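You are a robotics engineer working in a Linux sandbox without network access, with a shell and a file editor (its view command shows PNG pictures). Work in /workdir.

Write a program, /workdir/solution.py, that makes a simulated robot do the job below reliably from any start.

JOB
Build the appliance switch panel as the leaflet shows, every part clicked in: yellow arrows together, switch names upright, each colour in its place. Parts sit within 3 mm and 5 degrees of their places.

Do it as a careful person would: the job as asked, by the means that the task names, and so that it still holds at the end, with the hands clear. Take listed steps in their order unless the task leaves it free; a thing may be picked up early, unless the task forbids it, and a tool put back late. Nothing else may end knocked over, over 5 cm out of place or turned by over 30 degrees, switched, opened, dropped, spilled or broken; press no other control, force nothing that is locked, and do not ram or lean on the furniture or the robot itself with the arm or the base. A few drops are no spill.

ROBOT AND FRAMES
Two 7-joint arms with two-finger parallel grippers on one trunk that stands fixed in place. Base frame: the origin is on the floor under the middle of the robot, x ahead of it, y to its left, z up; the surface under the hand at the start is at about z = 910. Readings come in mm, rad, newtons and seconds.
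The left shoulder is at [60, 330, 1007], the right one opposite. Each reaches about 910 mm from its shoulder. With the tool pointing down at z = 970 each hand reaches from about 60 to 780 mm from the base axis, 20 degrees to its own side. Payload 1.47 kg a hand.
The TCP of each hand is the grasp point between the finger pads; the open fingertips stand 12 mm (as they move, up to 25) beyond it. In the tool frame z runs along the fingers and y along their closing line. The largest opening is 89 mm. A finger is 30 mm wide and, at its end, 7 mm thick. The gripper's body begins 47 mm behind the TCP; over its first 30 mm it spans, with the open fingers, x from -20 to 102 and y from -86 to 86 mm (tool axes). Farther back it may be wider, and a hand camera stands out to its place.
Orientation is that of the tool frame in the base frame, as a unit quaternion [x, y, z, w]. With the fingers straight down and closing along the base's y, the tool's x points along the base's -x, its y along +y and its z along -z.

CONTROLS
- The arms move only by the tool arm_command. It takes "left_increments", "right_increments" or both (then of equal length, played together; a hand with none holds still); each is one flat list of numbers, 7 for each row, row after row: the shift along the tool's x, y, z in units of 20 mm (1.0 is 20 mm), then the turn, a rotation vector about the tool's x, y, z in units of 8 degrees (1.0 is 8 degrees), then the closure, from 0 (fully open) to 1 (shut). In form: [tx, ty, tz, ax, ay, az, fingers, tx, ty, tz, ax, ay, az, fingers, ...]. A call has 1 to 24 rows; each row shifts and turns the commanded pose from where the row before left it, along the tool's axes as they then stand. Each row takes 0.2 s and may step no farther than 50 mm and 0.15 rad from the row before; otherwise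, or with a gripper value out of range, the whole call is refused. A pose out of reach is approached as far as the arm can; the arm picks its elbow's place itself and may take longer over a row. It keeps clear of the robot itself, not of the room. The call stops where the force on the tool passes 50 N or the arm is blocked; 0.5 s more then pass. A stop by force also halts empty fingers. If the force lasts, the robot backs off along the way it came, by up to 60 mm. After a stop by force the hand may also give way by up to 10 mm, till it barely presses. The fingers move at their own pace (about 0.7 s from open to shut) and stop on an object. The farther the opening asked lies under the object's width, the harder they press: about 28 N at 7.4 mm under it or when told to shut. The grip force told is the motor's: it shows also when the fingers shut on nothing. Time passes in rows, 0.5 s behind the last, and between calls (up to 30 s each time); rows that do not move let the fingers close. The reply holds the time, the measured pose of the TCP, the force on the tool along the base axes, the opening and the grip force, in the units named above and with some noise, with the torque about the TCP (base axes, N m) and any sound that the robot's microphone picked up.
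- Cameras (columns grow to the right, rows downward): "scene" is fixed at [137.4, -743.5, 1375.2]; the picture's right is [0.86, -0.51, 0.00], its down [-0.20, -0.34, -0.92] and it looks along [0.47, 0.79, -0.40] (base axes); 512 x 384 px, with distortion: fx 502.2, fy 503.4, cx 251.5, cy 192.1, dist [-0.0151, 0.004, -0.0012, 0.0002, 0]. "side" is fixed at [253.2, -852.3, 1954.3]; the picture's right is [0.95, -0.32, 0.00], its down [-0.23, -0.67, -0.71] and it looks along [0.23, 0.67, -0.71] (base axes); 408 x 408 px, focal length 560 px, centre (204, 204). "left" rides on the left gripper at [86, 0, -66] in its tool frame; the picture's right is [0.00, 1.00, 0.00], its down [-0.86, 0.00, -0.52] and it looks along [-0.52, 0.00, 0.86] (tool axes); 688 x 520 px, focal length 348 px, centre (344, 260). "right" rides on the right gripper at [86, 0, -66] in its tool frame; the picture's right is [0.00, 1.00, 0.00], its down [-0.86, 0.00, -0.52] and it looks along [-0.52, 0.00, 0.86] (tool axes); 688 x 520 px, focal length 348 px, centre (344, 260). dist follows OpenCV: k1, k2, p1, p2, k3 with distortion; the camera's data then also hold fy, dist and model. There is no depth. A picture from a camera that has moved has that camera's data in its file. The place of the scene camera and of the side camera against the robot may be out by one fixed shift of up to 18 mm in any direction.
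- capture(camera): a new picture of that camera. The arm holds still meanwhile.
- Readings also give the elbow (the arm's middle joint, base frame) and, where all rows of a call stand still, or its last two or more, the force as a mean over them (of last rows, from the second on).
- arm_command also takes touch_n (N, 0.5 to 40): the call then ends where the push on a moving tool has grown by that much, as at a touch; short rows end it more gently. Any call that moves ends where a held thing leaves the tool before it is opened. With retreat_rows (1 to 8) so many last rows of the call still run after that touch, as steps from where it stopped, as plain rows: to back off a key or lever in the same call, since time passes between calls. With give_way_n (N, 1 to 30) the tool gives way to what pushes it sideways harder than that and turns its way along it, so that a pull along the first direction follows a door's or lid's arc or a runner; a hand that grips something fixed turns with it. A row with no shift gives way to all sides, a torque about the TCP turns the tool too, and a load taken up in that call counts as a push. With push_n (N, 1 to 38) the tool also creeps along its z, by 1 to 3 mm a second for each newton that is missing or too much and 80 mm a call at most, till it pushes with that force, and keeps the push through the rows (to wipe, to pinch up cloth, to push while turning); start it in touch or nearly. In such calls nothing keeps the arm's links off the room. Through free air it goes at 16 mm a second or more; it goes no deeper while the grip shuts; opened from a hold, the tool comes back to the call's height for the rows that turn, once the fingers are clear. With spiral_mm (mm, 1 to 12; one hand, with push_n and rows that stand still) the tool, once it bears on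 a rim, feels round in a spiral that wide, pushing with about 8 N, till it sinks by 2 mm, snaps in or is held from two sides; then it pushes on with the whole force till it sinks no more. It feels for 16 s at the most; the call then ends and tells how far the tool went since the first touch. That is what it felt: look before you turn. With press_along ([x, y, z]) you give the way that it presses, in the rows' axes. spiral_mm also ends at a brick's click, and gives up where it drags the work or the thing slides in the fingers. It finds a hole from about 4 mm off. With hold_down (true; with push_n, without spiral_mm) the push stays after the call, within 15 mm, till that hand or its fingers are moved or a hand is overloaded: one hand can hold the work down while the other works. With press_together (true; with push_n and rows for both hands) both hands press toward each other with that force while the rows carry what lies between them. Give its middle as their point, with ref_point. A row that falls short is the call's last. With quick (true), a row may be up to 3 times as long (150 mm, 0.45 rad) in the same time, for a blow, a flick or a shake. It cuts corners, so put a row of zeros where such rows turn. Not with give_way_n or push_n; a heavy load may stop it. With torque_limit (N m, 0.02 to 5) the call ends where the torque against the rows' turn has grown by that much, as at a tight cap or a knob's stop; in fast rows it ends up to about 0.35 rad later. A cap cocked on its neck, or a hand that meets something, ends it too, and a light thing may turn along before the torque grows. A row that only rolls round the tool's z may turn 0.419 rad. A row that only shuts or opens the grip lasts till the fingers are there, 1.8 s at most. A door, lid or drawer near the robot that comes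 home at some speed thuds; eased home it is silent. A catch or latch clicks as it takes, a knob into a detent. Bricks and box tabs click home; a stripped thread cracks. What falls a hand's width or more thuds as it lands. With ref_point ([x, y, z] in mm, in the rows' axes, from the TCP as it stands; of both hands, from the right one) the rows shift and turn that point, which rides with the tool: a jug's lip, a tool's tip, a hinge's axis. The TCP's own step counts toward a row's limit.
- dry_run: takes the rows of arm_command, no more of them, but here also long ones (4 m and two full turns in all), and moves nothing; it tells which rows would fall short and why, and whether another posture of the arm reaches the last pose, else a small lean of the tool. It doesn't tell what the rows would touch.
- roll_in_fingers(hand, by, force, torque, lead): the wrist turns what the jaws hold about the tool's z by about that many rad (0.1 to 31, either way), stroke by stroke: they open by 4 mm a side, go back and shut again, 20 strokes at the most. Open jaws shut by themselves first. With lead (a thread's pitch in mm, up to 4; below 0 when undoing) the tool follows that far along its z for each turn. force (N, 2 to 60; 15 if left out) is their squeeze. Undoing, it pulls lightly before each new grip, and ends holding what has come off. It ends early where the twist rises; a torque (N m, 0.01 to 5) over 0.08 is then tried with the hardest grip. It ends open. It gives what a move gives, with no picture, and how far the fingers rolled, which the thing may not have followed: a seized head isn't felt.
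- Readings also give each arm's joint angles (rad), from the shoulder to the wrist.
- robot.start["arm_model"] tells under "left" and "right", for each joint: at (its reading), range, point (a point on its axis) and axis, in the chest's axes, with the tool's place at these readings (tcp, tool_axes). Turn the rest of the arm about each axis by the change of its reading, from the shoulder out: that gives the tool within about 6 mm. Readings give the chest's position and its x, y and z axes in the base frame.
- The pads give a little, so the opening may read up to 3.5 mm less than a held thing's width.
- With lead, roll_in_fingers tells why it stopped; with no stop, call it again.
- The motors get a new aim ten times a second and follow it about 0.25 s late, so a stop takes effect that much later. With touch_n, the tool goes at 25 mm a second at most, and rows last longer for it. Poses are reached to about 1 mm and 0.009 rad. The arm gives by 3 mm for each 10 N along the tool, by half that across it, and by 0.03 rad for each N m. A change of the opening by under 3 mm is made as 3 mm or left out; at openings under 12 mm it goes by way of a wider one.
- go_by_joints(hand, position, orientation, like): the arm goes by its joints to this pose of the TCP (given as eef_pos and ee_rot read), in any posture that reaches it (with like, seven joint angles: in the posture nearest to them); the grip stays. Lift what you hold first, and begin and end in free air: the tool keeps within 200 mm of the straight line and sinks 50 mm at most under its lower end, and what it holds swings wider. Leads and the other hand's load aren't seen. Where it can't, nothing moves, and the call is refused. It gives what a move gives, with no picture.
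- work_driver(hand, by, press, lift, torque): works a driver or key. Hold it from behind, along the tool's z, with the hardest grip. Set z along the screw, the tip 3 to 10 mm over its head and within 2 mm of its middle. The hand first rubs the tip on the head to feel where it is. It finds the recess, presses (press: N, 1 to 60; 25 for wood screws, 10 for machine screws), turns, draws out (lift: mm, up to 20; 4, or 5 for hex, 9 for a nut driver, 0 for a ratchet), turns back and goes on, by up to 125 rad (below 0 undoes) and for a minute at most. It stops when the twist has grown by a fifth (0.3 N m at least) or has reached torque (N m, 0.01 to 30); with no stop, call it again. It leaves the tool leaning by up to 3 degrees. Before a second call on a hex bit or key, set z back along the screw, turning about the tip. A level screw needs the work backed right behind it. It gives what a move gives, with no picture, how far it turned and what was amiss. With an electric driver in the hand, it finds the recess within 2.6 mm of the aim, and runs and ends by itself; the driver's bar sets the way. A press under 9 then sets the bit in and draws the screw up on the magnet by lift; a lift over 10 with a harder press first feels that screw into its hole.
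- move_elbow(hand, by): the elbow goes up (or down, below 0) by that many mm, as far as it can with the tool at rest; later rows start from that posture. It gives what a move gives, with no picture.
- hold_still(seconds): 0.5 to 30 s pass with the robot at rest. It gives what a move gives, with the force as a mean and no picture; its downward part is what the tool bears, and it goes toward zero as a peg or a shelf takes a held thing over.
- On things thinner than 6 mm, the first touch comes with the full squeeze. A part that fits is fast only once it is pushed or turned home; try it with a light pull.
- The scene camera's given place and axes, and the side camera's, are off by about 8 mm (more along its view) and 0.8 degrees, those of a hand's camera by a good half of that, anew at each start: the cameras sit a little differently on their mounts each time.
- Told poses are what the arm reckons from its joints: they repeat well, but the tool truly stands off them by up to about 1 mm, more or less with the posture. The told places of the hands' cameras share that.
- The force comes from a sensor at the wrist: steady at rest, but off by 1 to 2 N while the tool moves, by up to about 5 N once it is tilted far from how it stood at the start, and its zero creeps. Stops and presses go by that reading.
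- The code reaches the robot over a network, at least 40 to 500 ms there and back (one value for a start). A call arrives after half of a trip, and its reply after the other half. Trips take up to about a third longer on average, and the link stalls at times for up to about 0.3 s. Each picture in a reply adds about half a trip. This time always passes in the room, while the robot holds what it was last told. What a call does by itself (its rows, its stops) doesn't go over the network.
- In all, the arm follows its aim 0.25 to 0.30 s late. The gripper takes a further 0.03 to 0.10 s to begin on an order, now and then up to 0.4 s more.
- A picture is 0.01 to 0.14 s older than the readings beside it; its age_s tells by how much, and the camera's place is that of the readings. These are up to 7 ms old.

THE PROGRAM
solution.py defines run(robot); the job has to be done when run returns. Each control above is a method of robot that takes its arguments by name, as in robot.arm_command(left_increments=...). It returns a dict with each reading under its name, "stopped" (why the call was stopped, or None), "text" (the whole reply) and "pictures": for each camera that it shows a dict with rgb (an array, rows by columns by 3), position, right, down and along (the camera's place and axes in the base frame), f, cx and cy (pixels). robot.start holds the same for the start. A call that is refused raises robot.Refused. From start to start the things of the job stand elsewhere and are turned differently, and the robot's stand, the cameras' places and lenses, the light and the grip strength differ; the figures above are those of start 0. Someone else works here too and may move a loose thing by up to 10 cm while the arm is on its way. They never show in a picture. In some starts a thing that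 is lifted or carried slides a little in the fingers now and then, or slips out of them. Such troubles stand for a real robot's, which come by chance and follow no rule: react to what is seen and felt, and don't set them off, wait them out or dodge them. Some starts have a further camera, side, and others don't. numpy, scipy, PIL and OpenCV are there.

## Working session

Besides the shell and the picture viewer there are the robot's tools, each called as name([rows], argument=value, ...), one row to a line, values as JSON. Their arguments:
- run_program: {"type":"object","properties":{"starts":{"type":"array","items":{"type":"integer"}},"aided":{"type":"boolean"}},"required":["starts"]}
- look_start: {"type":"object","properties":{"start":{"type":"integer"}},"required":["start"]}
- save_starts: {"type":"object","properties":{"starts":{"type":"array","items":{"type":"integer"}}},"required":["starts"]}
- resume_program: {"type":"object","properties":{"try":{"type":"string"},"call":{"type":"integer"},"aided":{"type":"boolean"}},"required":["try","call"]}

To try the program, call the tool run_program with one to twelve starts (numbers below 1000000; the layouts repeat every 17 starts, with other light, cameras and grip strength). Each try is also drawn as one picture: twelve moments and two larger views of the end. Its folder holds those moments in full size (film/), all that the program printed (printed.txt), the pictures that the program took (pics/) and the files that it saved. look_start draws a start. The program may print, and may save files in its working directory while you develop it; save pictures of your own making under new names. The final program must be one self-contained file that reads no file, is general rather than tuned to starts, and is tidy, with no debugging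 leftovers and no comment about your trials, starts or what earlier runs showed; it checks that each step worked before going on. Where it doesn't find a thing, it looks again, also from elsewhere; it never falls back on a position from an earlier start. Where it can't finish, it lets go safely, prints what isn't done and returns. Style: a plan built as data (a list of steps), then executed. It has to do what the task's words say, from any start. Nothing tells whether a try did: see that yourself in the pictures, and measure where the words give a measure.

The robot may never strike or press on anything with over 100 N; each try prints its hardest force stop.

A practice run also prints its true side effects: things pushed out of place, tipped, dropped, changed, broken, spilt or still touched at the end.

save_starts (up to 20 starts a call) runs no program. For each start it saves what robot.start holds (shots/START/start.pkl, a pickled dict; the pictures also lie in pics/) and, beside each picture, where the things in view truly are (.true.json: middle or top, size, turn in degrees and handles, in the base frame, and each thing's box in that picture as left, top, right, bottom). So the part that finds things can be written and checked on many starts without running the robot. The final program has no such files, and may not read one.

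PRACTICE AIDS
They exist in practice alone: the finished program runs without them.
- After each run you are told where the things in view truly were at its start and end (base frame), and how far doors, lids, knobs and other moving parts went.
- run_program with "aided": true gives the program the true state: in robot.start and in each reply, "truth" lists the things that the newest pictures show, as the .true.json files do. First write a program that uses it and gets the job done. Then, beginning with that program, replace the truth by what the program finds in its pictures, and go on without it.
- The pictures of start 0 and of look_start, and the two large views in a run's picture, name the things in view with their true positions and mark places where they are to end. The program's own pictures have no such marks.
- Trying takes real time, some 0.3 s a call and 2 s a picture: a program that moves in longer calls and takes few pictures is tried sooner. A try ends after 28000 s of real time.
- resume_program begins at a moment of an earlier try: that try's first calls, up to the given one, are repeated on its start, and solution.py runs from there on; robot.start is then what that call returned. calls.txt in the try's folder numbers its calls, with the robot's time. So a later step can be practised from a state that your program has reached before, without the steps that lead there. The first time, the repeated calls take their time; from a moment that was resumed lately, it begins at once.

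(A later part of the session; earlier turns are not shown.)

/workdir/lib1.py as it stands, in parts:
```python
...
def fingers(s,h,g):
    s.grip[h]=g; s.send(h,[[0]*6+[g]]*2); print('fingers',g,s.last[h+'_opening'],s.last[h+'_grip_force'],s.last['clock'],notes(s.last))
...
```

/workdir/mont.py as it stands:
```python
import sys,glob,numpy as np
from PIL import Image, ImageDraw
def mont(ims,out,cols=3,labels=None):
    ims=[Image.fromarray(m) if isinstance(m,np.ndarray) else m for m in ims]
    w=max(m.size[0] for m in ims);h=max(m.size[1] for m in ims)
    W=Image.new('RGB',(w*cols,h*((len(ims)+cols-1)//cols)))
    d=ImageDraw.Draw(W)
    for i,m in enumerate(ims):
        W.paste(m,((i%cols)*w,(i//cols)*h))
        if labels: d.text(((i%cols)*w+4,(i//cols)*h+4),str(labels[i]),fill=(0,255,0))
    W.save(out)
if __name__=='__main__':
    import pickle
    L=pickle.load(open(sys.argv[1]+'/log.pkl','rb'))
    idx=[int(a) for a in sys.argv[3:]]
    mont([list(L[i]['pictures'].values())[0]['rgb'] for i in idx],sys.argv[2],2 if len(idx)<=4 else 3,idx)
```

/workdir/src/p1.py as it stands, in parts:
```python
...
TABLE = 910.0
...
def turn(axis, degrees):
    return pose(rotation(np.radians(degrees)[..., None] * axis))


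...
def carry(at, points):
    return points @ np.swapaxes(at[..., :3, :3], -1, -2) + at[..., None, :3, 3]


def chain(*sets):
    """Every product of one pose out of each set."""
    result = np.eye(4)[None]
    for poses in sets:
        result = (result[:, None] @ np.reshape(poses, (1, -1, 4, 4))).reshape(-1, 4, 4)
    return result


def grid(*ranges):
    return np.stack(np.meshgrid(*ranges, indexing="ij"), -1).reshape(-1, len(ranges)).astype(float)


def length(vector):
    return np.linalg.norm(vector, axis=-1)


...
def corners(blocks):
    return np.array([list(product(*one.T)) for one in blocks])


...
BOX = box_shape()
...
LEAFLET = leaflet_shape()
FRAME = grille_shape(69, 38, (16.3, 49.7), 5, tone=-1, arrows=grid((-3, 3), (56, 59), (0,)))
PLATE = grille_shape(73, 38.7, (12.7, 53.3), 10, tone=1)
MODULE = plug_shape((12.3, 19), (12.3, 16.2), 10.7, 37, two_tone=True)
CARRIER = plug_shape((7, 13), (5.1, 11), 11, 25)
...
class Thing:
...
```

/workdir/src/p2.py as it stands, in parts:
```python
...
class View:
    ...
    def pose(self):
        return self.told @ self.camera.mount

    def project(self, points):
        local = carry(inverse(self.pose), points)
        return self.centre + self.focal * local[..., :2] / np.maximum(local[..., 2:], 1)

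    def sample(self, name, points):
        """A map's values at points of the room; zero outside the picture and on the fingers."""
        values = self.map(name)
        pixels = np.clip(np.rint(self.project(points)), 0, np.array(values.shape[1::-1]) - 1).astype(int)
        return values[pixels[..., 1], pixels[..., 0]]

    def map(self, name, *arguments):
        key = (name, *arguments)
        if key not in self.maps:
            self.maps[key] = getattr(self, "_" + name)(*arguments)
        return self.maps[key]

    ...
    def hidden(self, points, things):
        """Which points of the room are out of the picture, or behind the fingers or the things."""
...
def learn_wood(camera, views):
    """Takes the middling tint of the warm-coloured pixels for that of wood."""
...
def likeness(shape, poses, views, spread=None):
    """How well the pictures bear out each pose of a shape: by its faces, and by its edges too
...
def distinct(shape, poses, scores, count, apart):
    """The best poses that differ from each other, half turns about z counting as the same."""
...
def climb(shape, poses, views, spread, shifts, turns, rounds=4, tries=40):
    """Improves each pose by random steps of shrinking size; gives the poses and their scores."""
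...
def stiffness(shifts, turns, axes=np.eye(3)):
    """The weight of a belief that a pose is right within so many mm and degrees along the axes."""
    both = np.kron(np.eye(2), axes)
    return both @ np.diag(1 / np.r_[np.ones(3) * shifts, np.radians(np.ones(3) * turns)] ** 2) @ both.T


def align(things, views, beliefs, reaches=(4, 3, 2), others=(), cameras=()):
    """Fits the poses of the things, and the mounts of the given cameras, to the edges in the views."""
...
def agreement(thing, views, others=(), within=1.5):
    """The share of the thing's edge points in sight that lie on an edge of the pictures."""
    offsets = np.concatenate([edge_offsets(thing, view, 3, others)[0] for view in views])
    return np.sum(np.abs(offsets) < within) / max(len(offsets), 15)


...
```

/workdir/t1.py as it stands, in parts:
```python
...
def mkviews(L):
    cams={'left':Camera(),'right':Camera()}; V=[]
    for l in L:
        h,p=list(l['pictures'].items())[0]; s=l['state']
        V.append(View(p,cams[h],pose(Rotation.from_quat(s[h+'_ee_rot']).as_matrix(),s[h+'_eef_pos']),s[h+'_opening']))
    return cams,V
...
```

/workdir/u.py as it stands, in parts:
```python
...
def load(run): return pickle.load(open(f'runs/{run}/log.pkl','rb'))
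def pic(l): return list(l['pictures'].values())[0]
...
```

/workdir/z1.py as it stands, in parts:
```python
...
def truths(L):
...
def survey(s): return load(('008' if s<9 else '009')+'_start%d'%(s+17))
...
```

View /workdir/v/a.png

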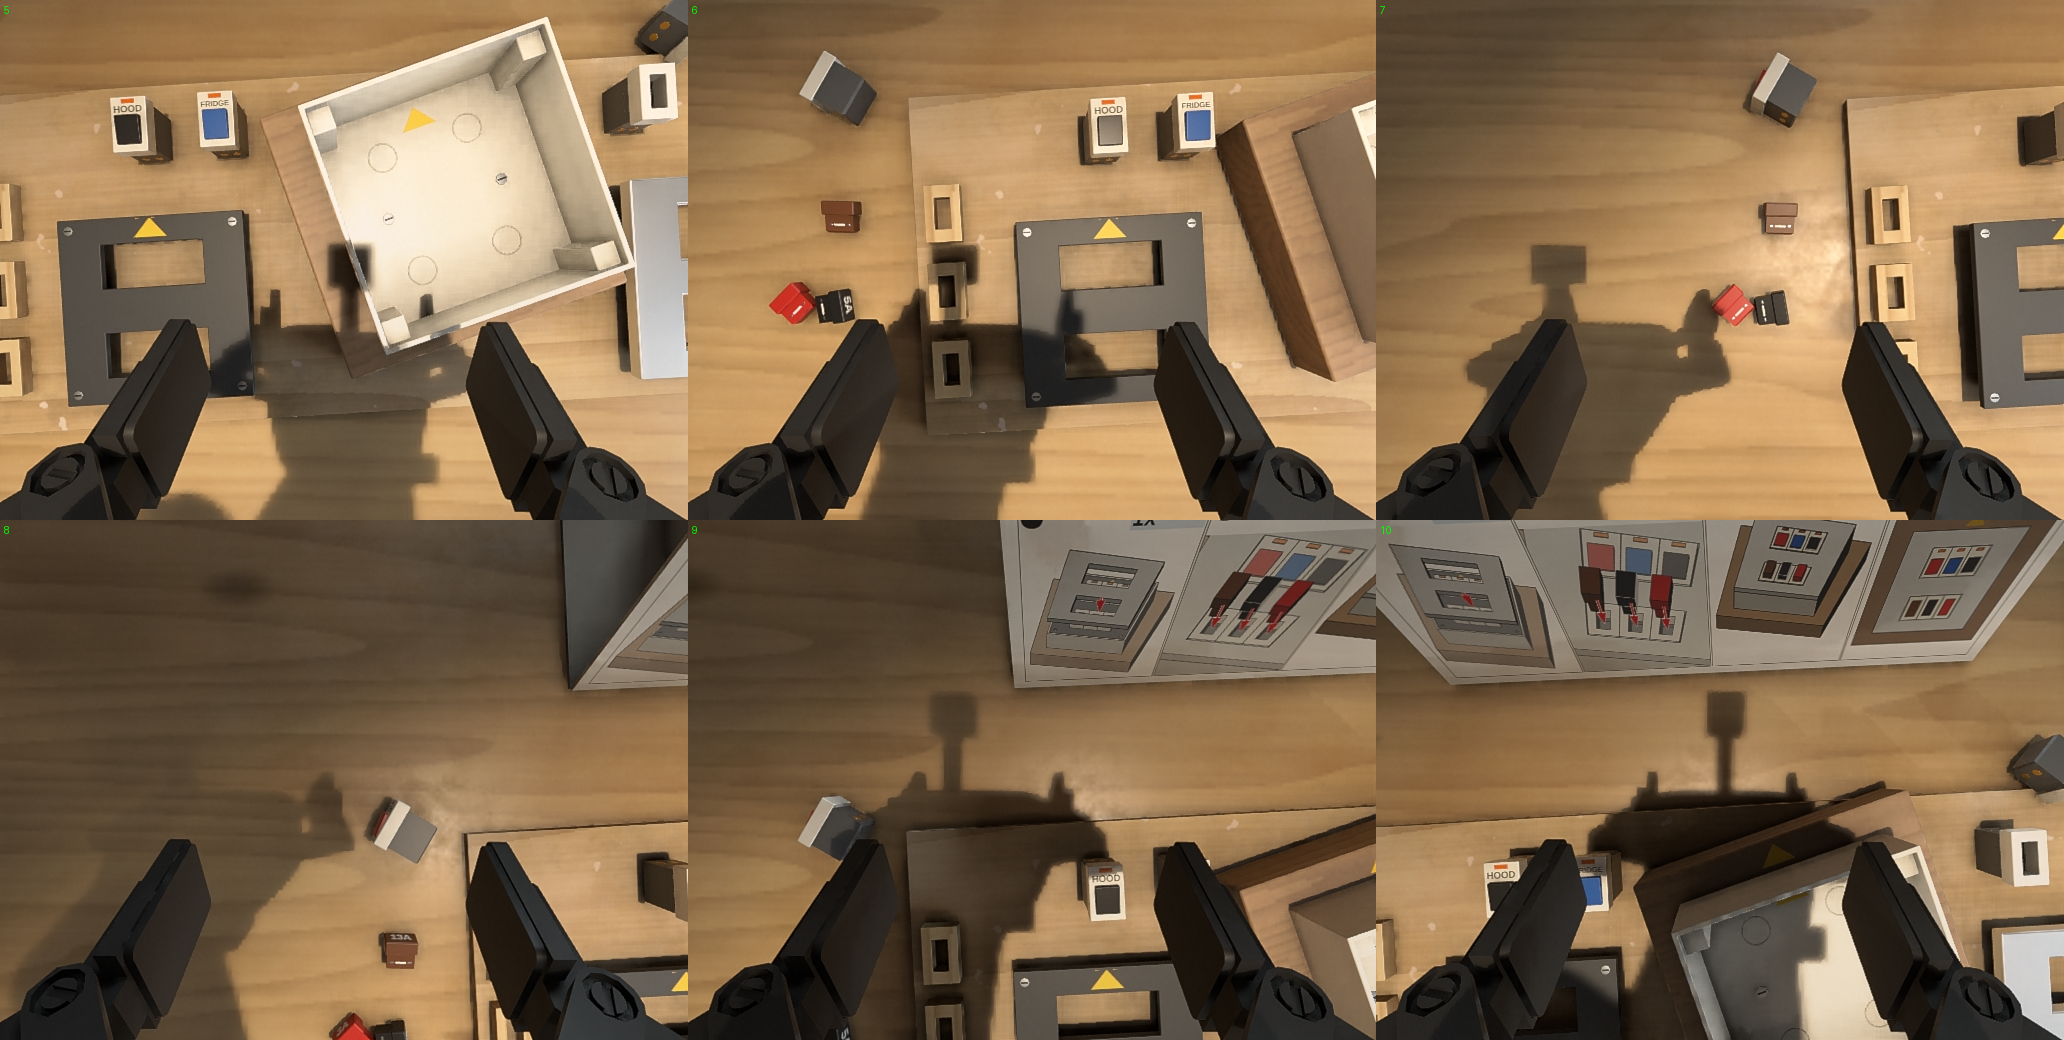

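View /workdir/v/b.png

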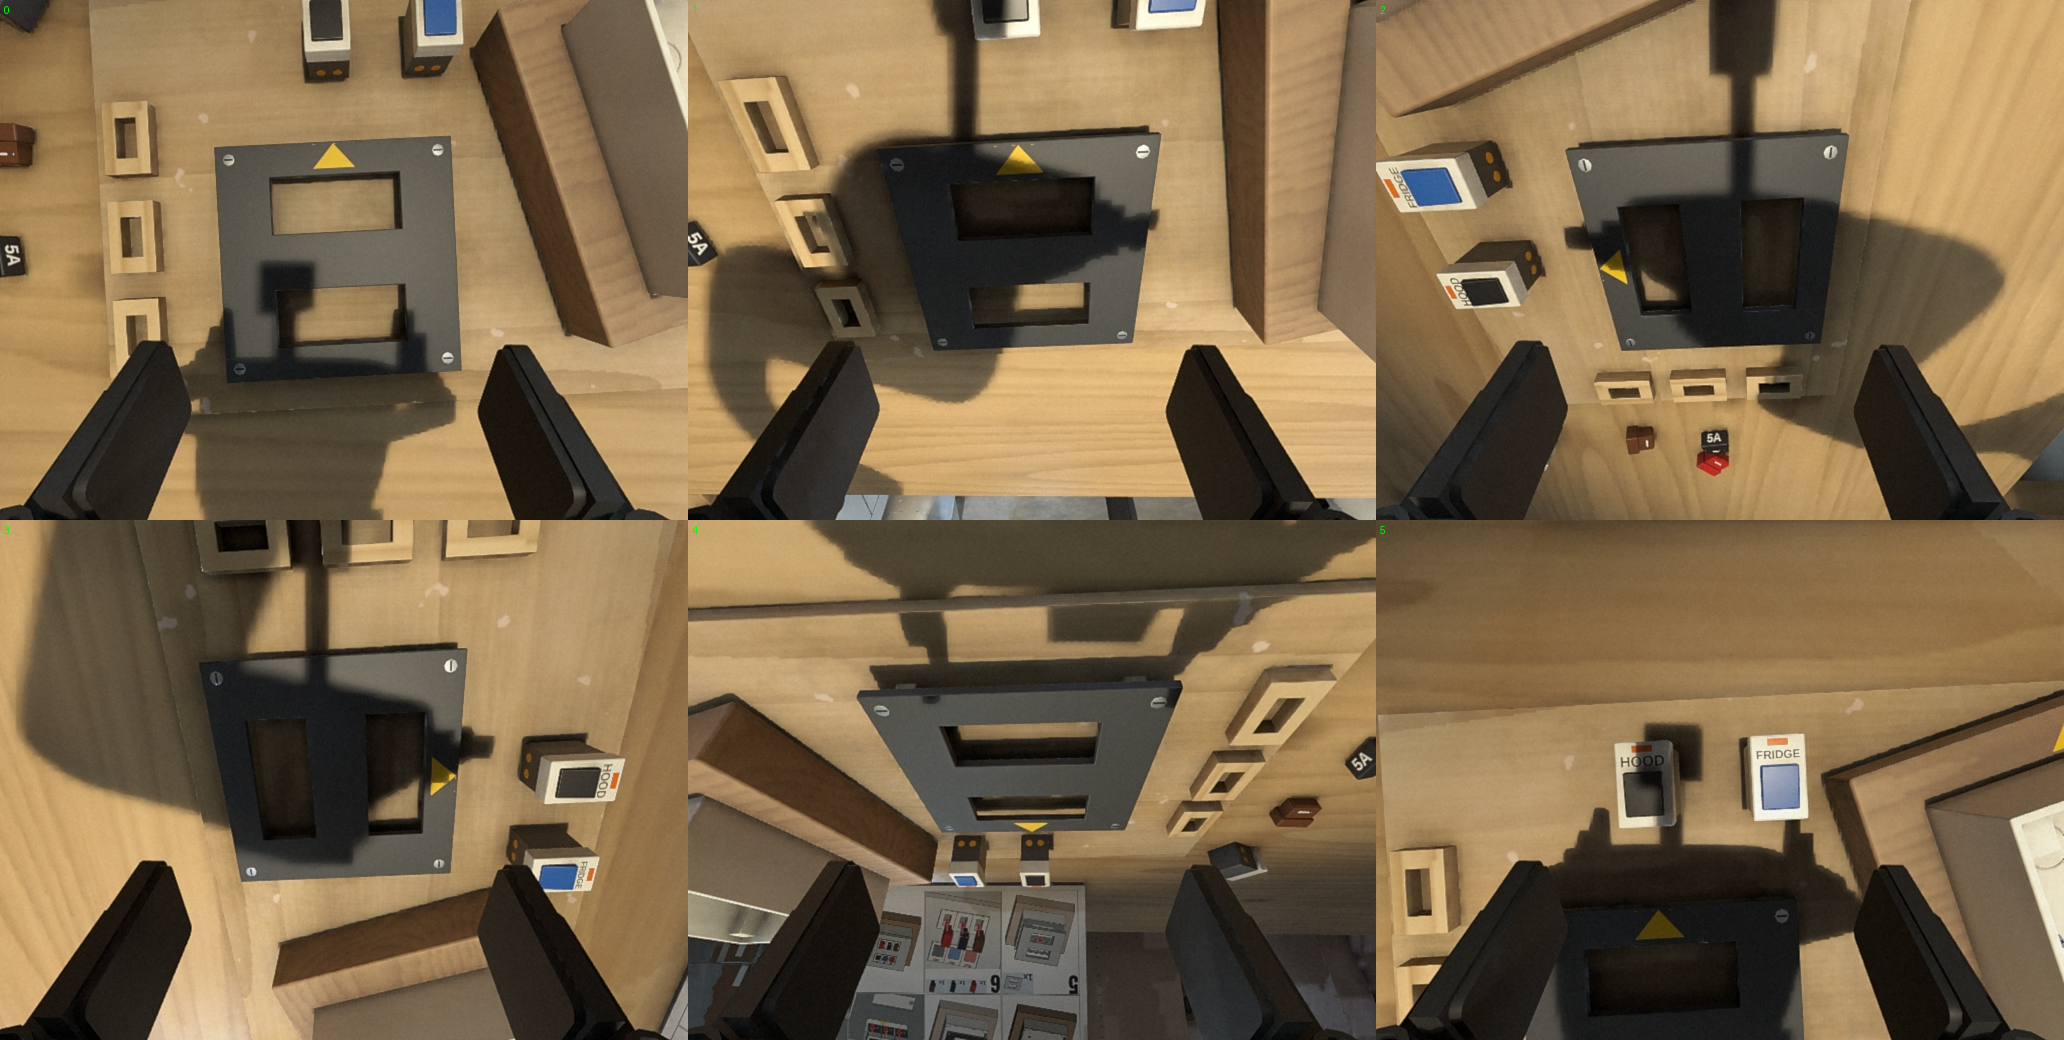

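```bash
cd /workdir; python3 -c "
from u import *
L=load('007_start8')
mont([cv2.resize(pic(l)['rgb'][130:390,200:490],None,fx=1.2,fy=1.2) for l in L[5:35]],'v/a.png',6,list(range(5,35)))
"
python3 -c "
from z1 import *
for s in range(17):
    L=survey(s); T=truths(L); b=T['back box block']; B=T['switch parts board']
    print(s,'box',b['centre'][:2],b['yaw'],'board',B['centre'][:2],B['yaw'])
    print('   ',' | '.join('%s %d,%d y%d t%d z%d-%d'%(k.replace(' switch module','S').replace('fuse module','F').replace(' fuse carrier','C'),*t['centre'][:2],t['yaw'],t['tilt'],t['foot_top_z'][0]-900,t['foot_top_z'][1]-900) for k,t in T.items() if 'module' in k or 'carrier' in k))
"
```

```text
0 box [476.0, -39.0] 165.0 board [554.0, -28.0] -91.0
    redS 674,275 y-4 t90 z19-44 | blueS 704,22 y-2 t91 z10-45 | blackS 681,173 y-178 t90 z19-44 | F0 695,-130 y-1 t81 z9-49 | F1 696,-221 y-1 t102 z10-47 | F2 757,-299 y83 t90 z10-35 | brownC 523,347 y53 t110 z10-32 | blackC 735,383 y50 t81 z8-26 | redC 608,400 y-79 t90 z10-24
1 box [601.0, -66.0] -89.0 board [616.0, -66.0] -89.0
    redS 751,351 y136 t90 z10-35 | blueS 713,113 y95 t90 z19-44 | blackS 762,36 y1 t74 z9-47 | F0 749,-199 y17 t90 z19-44 | F1 705,-258 y-101 t90 z19-44 | F2 661,-415 y-20 t90 z19-44 | brownC 619,281 y169 t0 z19-44 | blackC 728,232 y-32 t90 z19-33 | redC 611,377 y121 t81 z8-26
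2 box [563.0, -89.0] 174.0 board [585.0, -68.0] -88.0
    redS 722,179 y2 t100 z9-48 | blueS 721,-110 y95 t90 z19-44 | blackS 676,122 y15 t90 z19-44 | F0 682,-219 y-88 t0 z19-56 | F1 666,-267 y16 t90 z19-44 | F2 741,-342 y2 t110 z10-47 | brownC 626,334 y71 t81 z8-26 | blackC 655,380 y2 t81 z8-26 | redC 646,244 y-57 t90 z19-33
3 box [456.0, 22.0] -3.0 board [569.0, 48.0] -88.0
    redS 652,437 y83 t90 z10-35 | blueS 717,84 y3 t97 z10-47 | blackS 676,215 y50 t90 z19-44 | F0 653,38 y-14 t90 z19-44 | F1 703,-157 y120 t90 z19-44 | F2 661,-321 y-88 t103 z10-47 | brownC 507,420 y90 t78 z7-34 | blackC 661,362 y-144 t90 z19-33 | redC 600,443 y-54 t81 z8-26
4 box [536.0, 87.0] 1.0 board [557.0, 99.0] -93.0
    redS 701,349 y-4 t89 z19-44 | blueS 655,243 y-93 t0 z19-60 | blackS 686,290 y48 t90 z19-44 | F0 681,-13 y-22 t90 z19-44 | F1 686,178 y134 t90 z19-44 | F2 659,-169 y172 t90 z19-44 | brownC 584,472 y-29 t88 z9-24 | blackC 691,499 y-172 t81 z8-26 | redC 575,524 y63 t81 z8-26
5 box [473.0, -68.0] 92.0 board [596.0, -50.0] -90.0
    redS 618,356 y167 t90 z10-35 | blueS 665,53 y-97 t90 z19-44 | blackS 738,-141 y1 t78 z9-51 | F0 711,-70 y180 t90 z19-44 | F1 698,-256 y127 t90 z19-44 | F2 748,-402 y-4 t88 z9-45 | brownC 516,362 y144 t81 z8-26 | blackC 661,324 y-165 t81 z8-26 | redC 745,289 y-9 t78 z7-34
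6 box [536.0, 68.0] -175.0 board [596.0, 50.0] -90.0
    redS 718,301 y-26 t90 z19-44 | blueS 729,-52 y67 t90 z19-44 | blackS 746,210 y0 t82 z9-47 | F0 662,-91 y-162 t90 z19-44 | F1 661,-151 y171 t90 z19-44 | F2 710,-196 y136 t90 z19-44 | brownC 678,366 y-161 t90 z19-33 | blackC 500,436 y168 t81 z8-26 | redC 600,428 y-154 t81 z8-26
7 box [590.0, -19.0] 166.0 board [578.0, -6.0] -91.0
    redS 545,396 y143 t90 z10-35 | blueS 735,162 y-1 t78 z9-46 | blackS 673,202 y-91 t0 z19-60 | F0 664,-163 y-91 t0 z19-56 | F1 720,-221 y-1 t87 z9-46 | F2 548,-328 y-177 t90 z19-44 | brownC 698,320 y96 t90 z19-33 | blackC 672,398 y-87 t81 z8-26 | redC 576,301 y8 t90 z19-33
8 box [598.0, -30.0] -70.0 board [574.0, -29.0] -86.0
    redS 688,391 y-120 t90 z10-35 | blueS 654,126 y-86 t0 z19-60 | blackS 650,186 y-86 t0 z19-60 | F0 674,-178 y-86 t0 z19-56 | F1 737,-220 y4 t79 z9-46 | F2 565,-355 y-106 t90 z19-44 | brownC 590,391 y179 t81 z8-26 | blackC 517,397 y100 t81 z8-26 | redC 520,428 y-134 t90 z10-24
9 box [515.0, -51.0] 173.0 board [595.0, -56.0] -92.0
    redS 711,296 y63 t90 z19-44 | blueS 721,-110 y152 t90 z19-44 | blackS 717,-49 y-104 t90 z19-44 | F0 699,-212 y161 t90 z19-44 | F1 653,-156 y92 t90 z19-44 | F2 737,-344 y-2 t87 z9-46 | brownC 548,357 y-144 t81 z8-26 | blackC 655,200 y-176 t90 z19-33 | redC 627,341 y-118 t81 z8-26
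10 box [516.0, 15.0] 0.0 board [568.0, -11.0] -97.0
    redS 583,423 y17 t90 z10-35 | blueS 716,158 y15 t90 z19-44 | blackS 689,16 y122 t90 z19-44 | F0 683,-178 y43 t90 z19-44 | F1 686,104 y81 t90 z19-44 | F2 596,-356 y19 t90 z19-44 | brownC 638,358 y82 t90 z10-24 | blackC 624,287 y104 t90 z19-33 | redC 648,426 y103 t81 z8-26
11 box [523.0, 66.0] -84.0 board [538.0, 68.0] -84.0
    redS 618,409 y-56 t90 z19-44 | blueS 650,167 y-41 t90 z19-44 | blackS 652,240 y-80 t90 z19-44 | F0 659,61 y137 t90 z19-44 | F1 675,-54 y-163 t90 z19-44 | F2 599,-261 y45 t90 z19-44 | brownC 619,523 y179 t81 z8-26 | blackC 513,372 y-132 t90 z19-33 | redC 522,483 y-39 t81 z8-26
12 box [578.0, 46.0] -87.0 board [593.0, 46.0] -87.0
    redS 720,422 y57 t71 z9-46 | blueS 708,127 y-20 t90 z19-44 | blackS 695,263 y130 t90 z19-44 | F0 670,-174 y94 t90 z19-44 | F1 730,-144 y109 t90 z19-44 | F2 712,-282 y-123 t90 z19-44 | brownC 536,423 y76 t81 z8-26 | blackC 542,478 y36 t81 z8-26 | redC 712,341 y-66 t90 z19-33
13 box [581.0, 100.0] -90.0 board [596.0, 100.0] -90.0
    redS 742,380 y0 t78 z9-48 | blueS 696,244 y5 t90 z19-44 | blackS 716,92 y164 t90 z19-44 | F0 741,32 y0 t66 z9-47 | F1 715,169 y132 t90 z19-44 | F2 653,-272 y-90 t85 z9-47 | brownC 722,473 y-92 t81 z8-26 | blackC 682,428 y-94 t90 z19-33 | redC 573,518 y-89 t81 z8-26
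14 box [628.0, -62.0] 166.0 board [596.0, -50.0] -90.0
    redS 713,259 y148 t90 z19-44 | blueS 686,100 y-90 t0 z19-60 | blackS 697,147 y-63 t90 z19-44 | F0 686,-205 y-90 t0 z19-56 | F1 703,-268 y-104 t90 z19-44 | F2 472,-109 y33 t90 z19-44 | brownC 631,358 y-144 t81 z8-26 | blackC 665,257 y-69 t90 z19-33 | redC 580,326 y172 t81 z8-26
15 box [572.0, -59.0] -86.0 board [587.0, -58.0] -86.0
    redS 626,318 y94 t86 z9-47 | blueS 713,-212 y-138 t90 z19-44 | blackS 668,102 y-57 t90 z19-44 | F0 728,-3 y5 t87 z9-48 | F1 691,-266 y-86 t0 z19-56 | F2 581,-385 y143 t90 z19-44 | brownC 685,287 y-41 t90 z19-33 | blackC 721,196 y-5 t81 z8-26 | redC 567,371 y60 t81 z8-26
16 box [443.0, -43.0] -5.0 board [596.0, -50.0] -90.0
    redS 632,333 y77 t105 z9-43 | blueS 701,53 y52 t90 z19-44 | blackS 663,148 y-30 t90 z19-44 | F0 745,-16 y0 t80 z9-47 | F1 692,-187 y-49 t90 z19-44 | F2 728,-377 y-126 t90 z19-44 | brownC 693,256 y-22 t90 z19-33 | blackC 642,366 y-118 t90 z10-24 | redC 558,348 y-165 t81 z8-26
```

View /workdir/v/a.png

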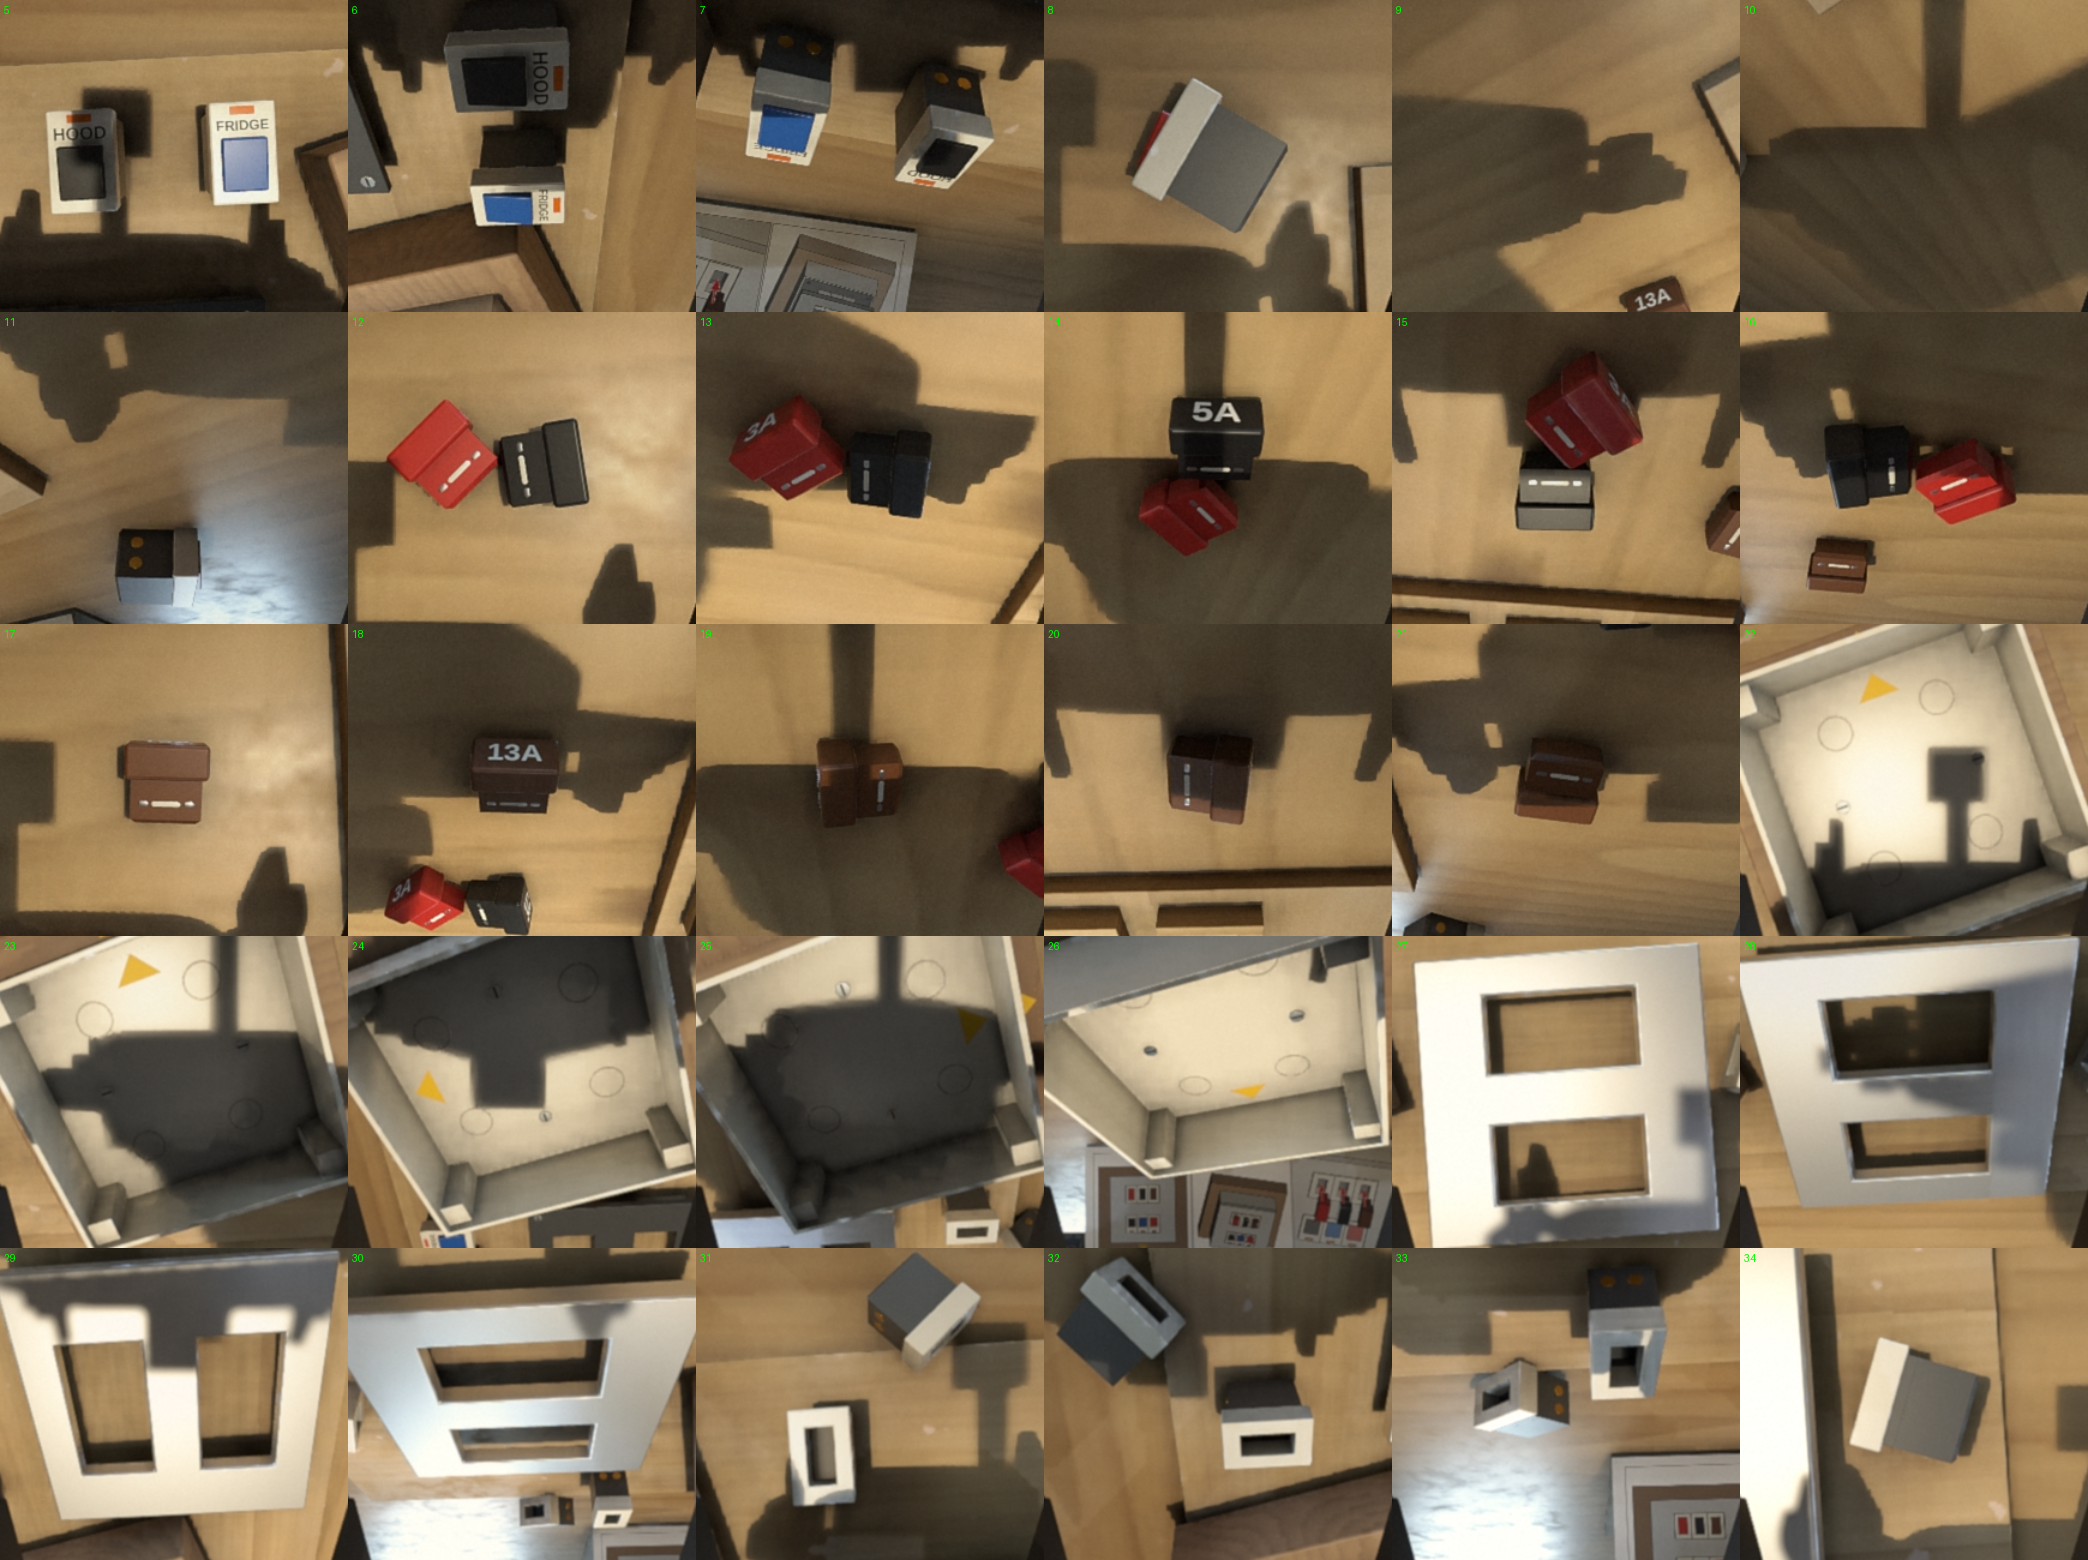

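```bash
cd /workdir; cat >> src/p2.py <<'EOF'
def unexplained(view, things):
    """The view's map of what is not wood, with the known things blanked out."""
    known = np.zeros(view.rgb.shape[:2], np.uint8)
    for thing in things:
        for points in carry(thing.pose, corners(thing.shape.blocks)):
            cv2.fillConvexPoly(known, cv2.convexHull(view.project(points).astype(np.int32)), 1)
    return view.map("foreign") * (cv2.dilate(known, np.ones((7, 7), np.uint8)) == 0).astype(np.float32)


def blobs(views, things, area, radius, step=3):
    """Places at which the views agree that something unknown lies, the surest first."""
    ranges = [np.arange(low, high + 1, step) for low, high in area] + [TABLE + np.array([8, 16, 24])]
    places = grid(*ranges)
    total, count = np.zeros(len(places)), np.zeros(len(places))
    for view in views:
        values = view.sample(unexplained(view, things), places)
        total, count = total + values, count + (values != 0)
    sure = (total / (count + 1)).reshape([len(r) for r in ranges])
    sure = cv2.GaussianBlur(sure, (0, 0), radius / step / 2)
    top = sure.max(-1)
    peaks = np.argwhere((top == cv2.dilate(top, np.ones((5, 5), np.uint8))) & (top > 0.1))
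    peaks = peaks[np.argsort(-top[tuple(peaks.T)])]
    return [np.array([ranges[0][i], ranges[1][j], ranges[2][sure[i, j].argmax()]]) for i, j in peaks]


LEANS = np.concatenate([turn(Y, [0, -15, 15]), turn(X, [-18, 18])])
RESTS = np.concatenate([chain(turn(Z, np.arange(0, 360, 15)), LEANS, turn(Y, 90)),
                        chain(turn(Z, np.arange(0, 360, 15)), turn(X, 90)),
                        chain(turn(Z, np.arange(0, 180, 15)), turn(X, [0, 180]))])


def best_views(views, point, things, count):
    """The nearest views that show a point and its surroundings."""
    around = point + grid((-12, 12), (-12, 12), (6,))
    clear = [view for view in views if view.hidden(around, things).sum() <= 1]
    return sorted(clear, key=lambda view: length(view.pose[:3, 3] - point))[:count]


def find_small(shape, views, place, others, floors=(TABLE, TABLE + 9)):
    """The likeliest pose of a small part that lies near a place, and its score for each view."""
    rests = RESTS @ pose(place=-shape.middle)
    rests[:, 2, 3] -= carry(rests, shape.corners)[..., 2].min(1)
    seeds = chain(pose(place=grid(place[0] + np.array([-6, 0, 6]), place[1] + np.array([-6, 0, 6]), floors)), rests)
    best = distinct(shape, seeds, likeness(shape, seeds, views, 7), 16, 9)
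    best, scores = climb(shape, best, views, 5, (2, 2, 2), (5, 5, 5))
    best, scores = climb(shape, distinct(shape, best, scores, 6, 4), views, 3, (1, 1, 1), (3, 3, 3))
    trials = [Thing(shape, at, list(views)) for at in distinct(shape, best, scores, 3, 3)]
    for trial in trials:
        align([trial], views, [stiffness(3, 8)], (3, 2, 2), others)
    scores = likeness(shape, np.array([trial.pose for trial in trials]), views, 2) / len(views)
    return trials[scores.argmax()], scores.max()


EOF
python3 - <<'EOF'
s=open('/workdir/src/p2.py').read()
s=s.replace('''    def sample(self, name, points):
        """A map's values at points of the room; zero outside the picture and on the fingers."""
        values = self.map(name)
''','''    def sample(self, values, points):
        """A map's values at points of the room; zero outside the picture and on the fingers."""
        values = self.map(values) if isinstance(values, str) else values
''')
open('/workdir/src/p2.py','w').write(s)
EOF
cat > t3.py <<'EOF'
from t1 import *
import pickle
def setup(s):
    L=survey(s); T=truths(L); cams,V=mkviews(L)
    for h,c in cams.items(): learn_wood(c,[v for v in V[2:] if v.camera is c])
    M,P=pickle.load(open(f'v/big{s}.pkl','rb'))
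    for c,m in zip(cams.values(),M): c.mount=m
    B=[Thing(sh,p) for sh,p in zip((FRAME,PLATE,BOX,LEAFLET),P)]
    return L,T,cams,V[2:11]+V[12:21],B
def match(t,T):
    k=min((k for k in T if 'module' in k or 'carrier' in k),key=lambda k:length(t.middle-T[k]['centre']))
    tr=T[k]; c=t.middle+t.pose[:3,2]*(2 if 'switch' in k else 0)
    return k,c-tr['centre'],np.degrees(np.arccos(t.pose[2,2]))-tr['tilt']
if __name__=='__main__':
  for s in map(int,sys.argv[1:]):
    L,T,cams,V,B=setup(s); t0=time.time()
    C=blobs(V,B,((300,820),(-560,620)),8)
    print('--',s,len(C),time.time()-t0)
    for p in C[:16]:
        vs=best_views(V,p,B,5)
        if len(vs)<2: print(p,'few');continue
        out=''
        for sh in (MODULE,CARRIER):
            t,sc=find_small(sh,vs,p,B); k,d,dt=match(t,T)
            out+=' | %.2f %.2f %-12s %s %4.0f'%(sc,agreement(t,vs,B),k[:12],d,dt)
        print(p,len(vs),out)
    print(time.time()-t0)
EOF
python3 t3.py 8 0
```

```text
-- 8 143 0.41507387161254883
[ 738. -227.  934.] 5  | 1.13 0.95 fuse module1 [ 0.4 -0.7  0.2]    0 | 0.69 0.61 fuse module1 [ -3.1 -14.8   2.4]   86
[681. 388. 934.] 5  | 1.16 0.95 red switch m [0.  1.1 0.5]   -2 | 0.63 0.55 red switch m [9.5 4.7 3.6]  -11
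[ 573. -356.  934.] 4  | 1.07 0.97 fuse module2 [ 0.4 -0.5  0.7]   -0 | 0.65 0.60 fuse module2 [ 9.8 10.2  0.7]   81
[525. 430. 918.] 3  | 0.42 0.59 red fuse car [-4.2 -8.4  0.3]   -5 | 0.87 0.89 red fuse car [-0.8 -0.3  0.4]    4
[ 672. -188.  934.] 5  | 1.00 0.96 fuse module0 [-0.1 -0.3  1. ]    0 | 0.70 0.64 fuse module0 [ 4.8  0.4 -2.7]   99
[ 726. -560.  934.] 2  | 0.16 0.41 fuse module2 [ 169.2 -212.4   -4.7]   -7 | 0.27 0.55 fuse module2 [ 167.5 -214.2  -14.9]   39
[591. 391. 918.] 5  | 0.21 0.45 brown fuse c [-2.  -1.5 10.9]   92 | 0.87 0.94 brown fuse c [-0.4  0.5  0.5]    2
[ 819. -560.  934.] 2  | 0.08 0.40 fuse module2 [ 257.5 -211.1   -6.1]    6 | 0.25 0.37 fuse module2 [ 244.  -217.   -18.2]    7
[ 756. -560.  934.] 2  | 0.07 0.48 fuse module2 [ 184.3 -216.6    6.5]   72 | 0.29 0.45 fuse module2 [ 199.5 -211.5  -12.3]   42
[ 630. -560.  934.] 2  | 0.39 0.55 fuse module2 [  57.4 -208.     4. ]   48 | 0.33 0.59 fuse module2 [  75.1 -210.7   -0.4]   36
[516. 394. 918.] 3  | 0.46 0.55 black fuse c [-3.5  9.6  3.8]    4 | 0.85 0.77 black fuse c [ 1.6 -3.1  8.4]   95
[657. 130. 934.] 5  | 0.84 0.79 blue switch  [1.8 1.4 0. ]    8 | 0.72 0.54 blue switch  [1.8 3.9 3.4]  161
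[ 399. -506.  918.] few
[ 402. -506.  918.] few
[ 405. -506.  918.] few
[ 408. -506.  918.] few
6.17548394203186
-- 0 32 0.3361337184906006
[ 699. -137.  934.] 5  | 1.08 0.91 fuse module0 [ 1.7 -0.   1.5]   -0 | 0.64 0.58 fuse module0 [-1.5 -9.9  3.9]   11
[708.  19. 934.] 5  | 1.19 0.84 blue switch  [1.6 0.8 1.2]   -1 | 0.56 0.59 blue switch  [9.4 7.3 3.7]  -11
[ 702. -224.  934.] 5  | 1.21 0.94 fuse module1 [ 1.1 -0.4  0.7]   -2 | 0.59 0.66 fuse module1 [ 3.1 -8.7  6.3]   -2
[684. 172. 934.] 5  | 1.06 0.89 black switch [ 0.7 -0.  -0.4]   -2 | 0.61 0.47 black switch [  7.7  -0.4 -15.1]   79
[669. 271. 934.] 5  | 0.97 0.88 red switch m [ 0.2 -0.1 -0.2]   -0 | 0.67 0.56 red switch m [-14.8  -6.1  -0.5]   72
[609. 400. 918.] 5  | 0.22 0.40 red fuse car [-2.6 -2.8 13.7]   80 | 0.98 0.86 red fuse car [ 0.2 -0.1 -1.1]    1
[ 756. -308.  926.] 4  | 1.01 0.94 fuse module2 [ 0.9 -0.8  1.2]   -2 | 0.62 0.52 fuse module2 [3.6 3.  9.9]   16
[735. 379. 918.] 5  | 0.17 0.52 black fuse c [ 7.4  5.6 11.7]   92 | 0.76 0.69 black fuse c [ 1.8 -0.3 -2.9]   33
[525. 349. 918.] 3  | 0.23 0.51 brown fuse c [-6.1  0.3 -4.8]  -22 | 0.73 0.84 brown fuse c [ 0.2  0.4 -1.5]    5
[ 819. -560.  934.] 2  | 0.06 0.38 fuse module2 [  64.8 -268.8   18.7]   64 | 0.16 0.55 fuse module2 [  56.9 -271.5   -3.7]   32
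[ 741. -560.  934.] 2  | -0.02 0.42 fuse module2 [  -6.1 -266.1   16.6]   66 | -0.04 0.46 fuse module2 [ -13.4 -271.8    5.4]   12
[ 417. -503.  918.] few
[ 426. -503.  918.] few
[ 420. -503.  918.] few
[ 423. -503.  918.] few
[ 423. -500.  918.] few
6.489872932434082
```

```bash
cd /workdir; cat > t4.py <<'EOF'
from t3 import *
ims=[]
for s in range(17):
    L,T,cams,V,B=setup(s)
    area=((200,860),(-680,700)); step=3
    ranges = [np.arange(low, high + 1, step) for low, high in area] + [TABLE + np.array([8, 16, 24])]
    places = grid(*ranges)
    total, count = np.zeros(len(places)), np.zeros(len(places))
    for view in V:
        values = view.sample(unexplained(view, B), places)
        total, count = total + values, count + (values != 0)
    sure = (total / (count + 1)).reshape([len(r) for r in ranges]).max(-1)
    im=np.repeat(((sure+1)*127).astype('u1')[...,None],3,2).copy()
    for k,t in T.items():
        if 'module' in k or 'carrier' in k: cv2.circle(im,(int((t['centre'][1]+680)/3),int((t['centre'][0]-200)/3)),11,(255,0,0) if 'mod' in k else (0,255,0),1)
    ims.append(im[::-1,::-1])
mont(ims,'v/a.png',4,list(range(17)))
EOF
python3 t4.py
```

```text
(no output)
```

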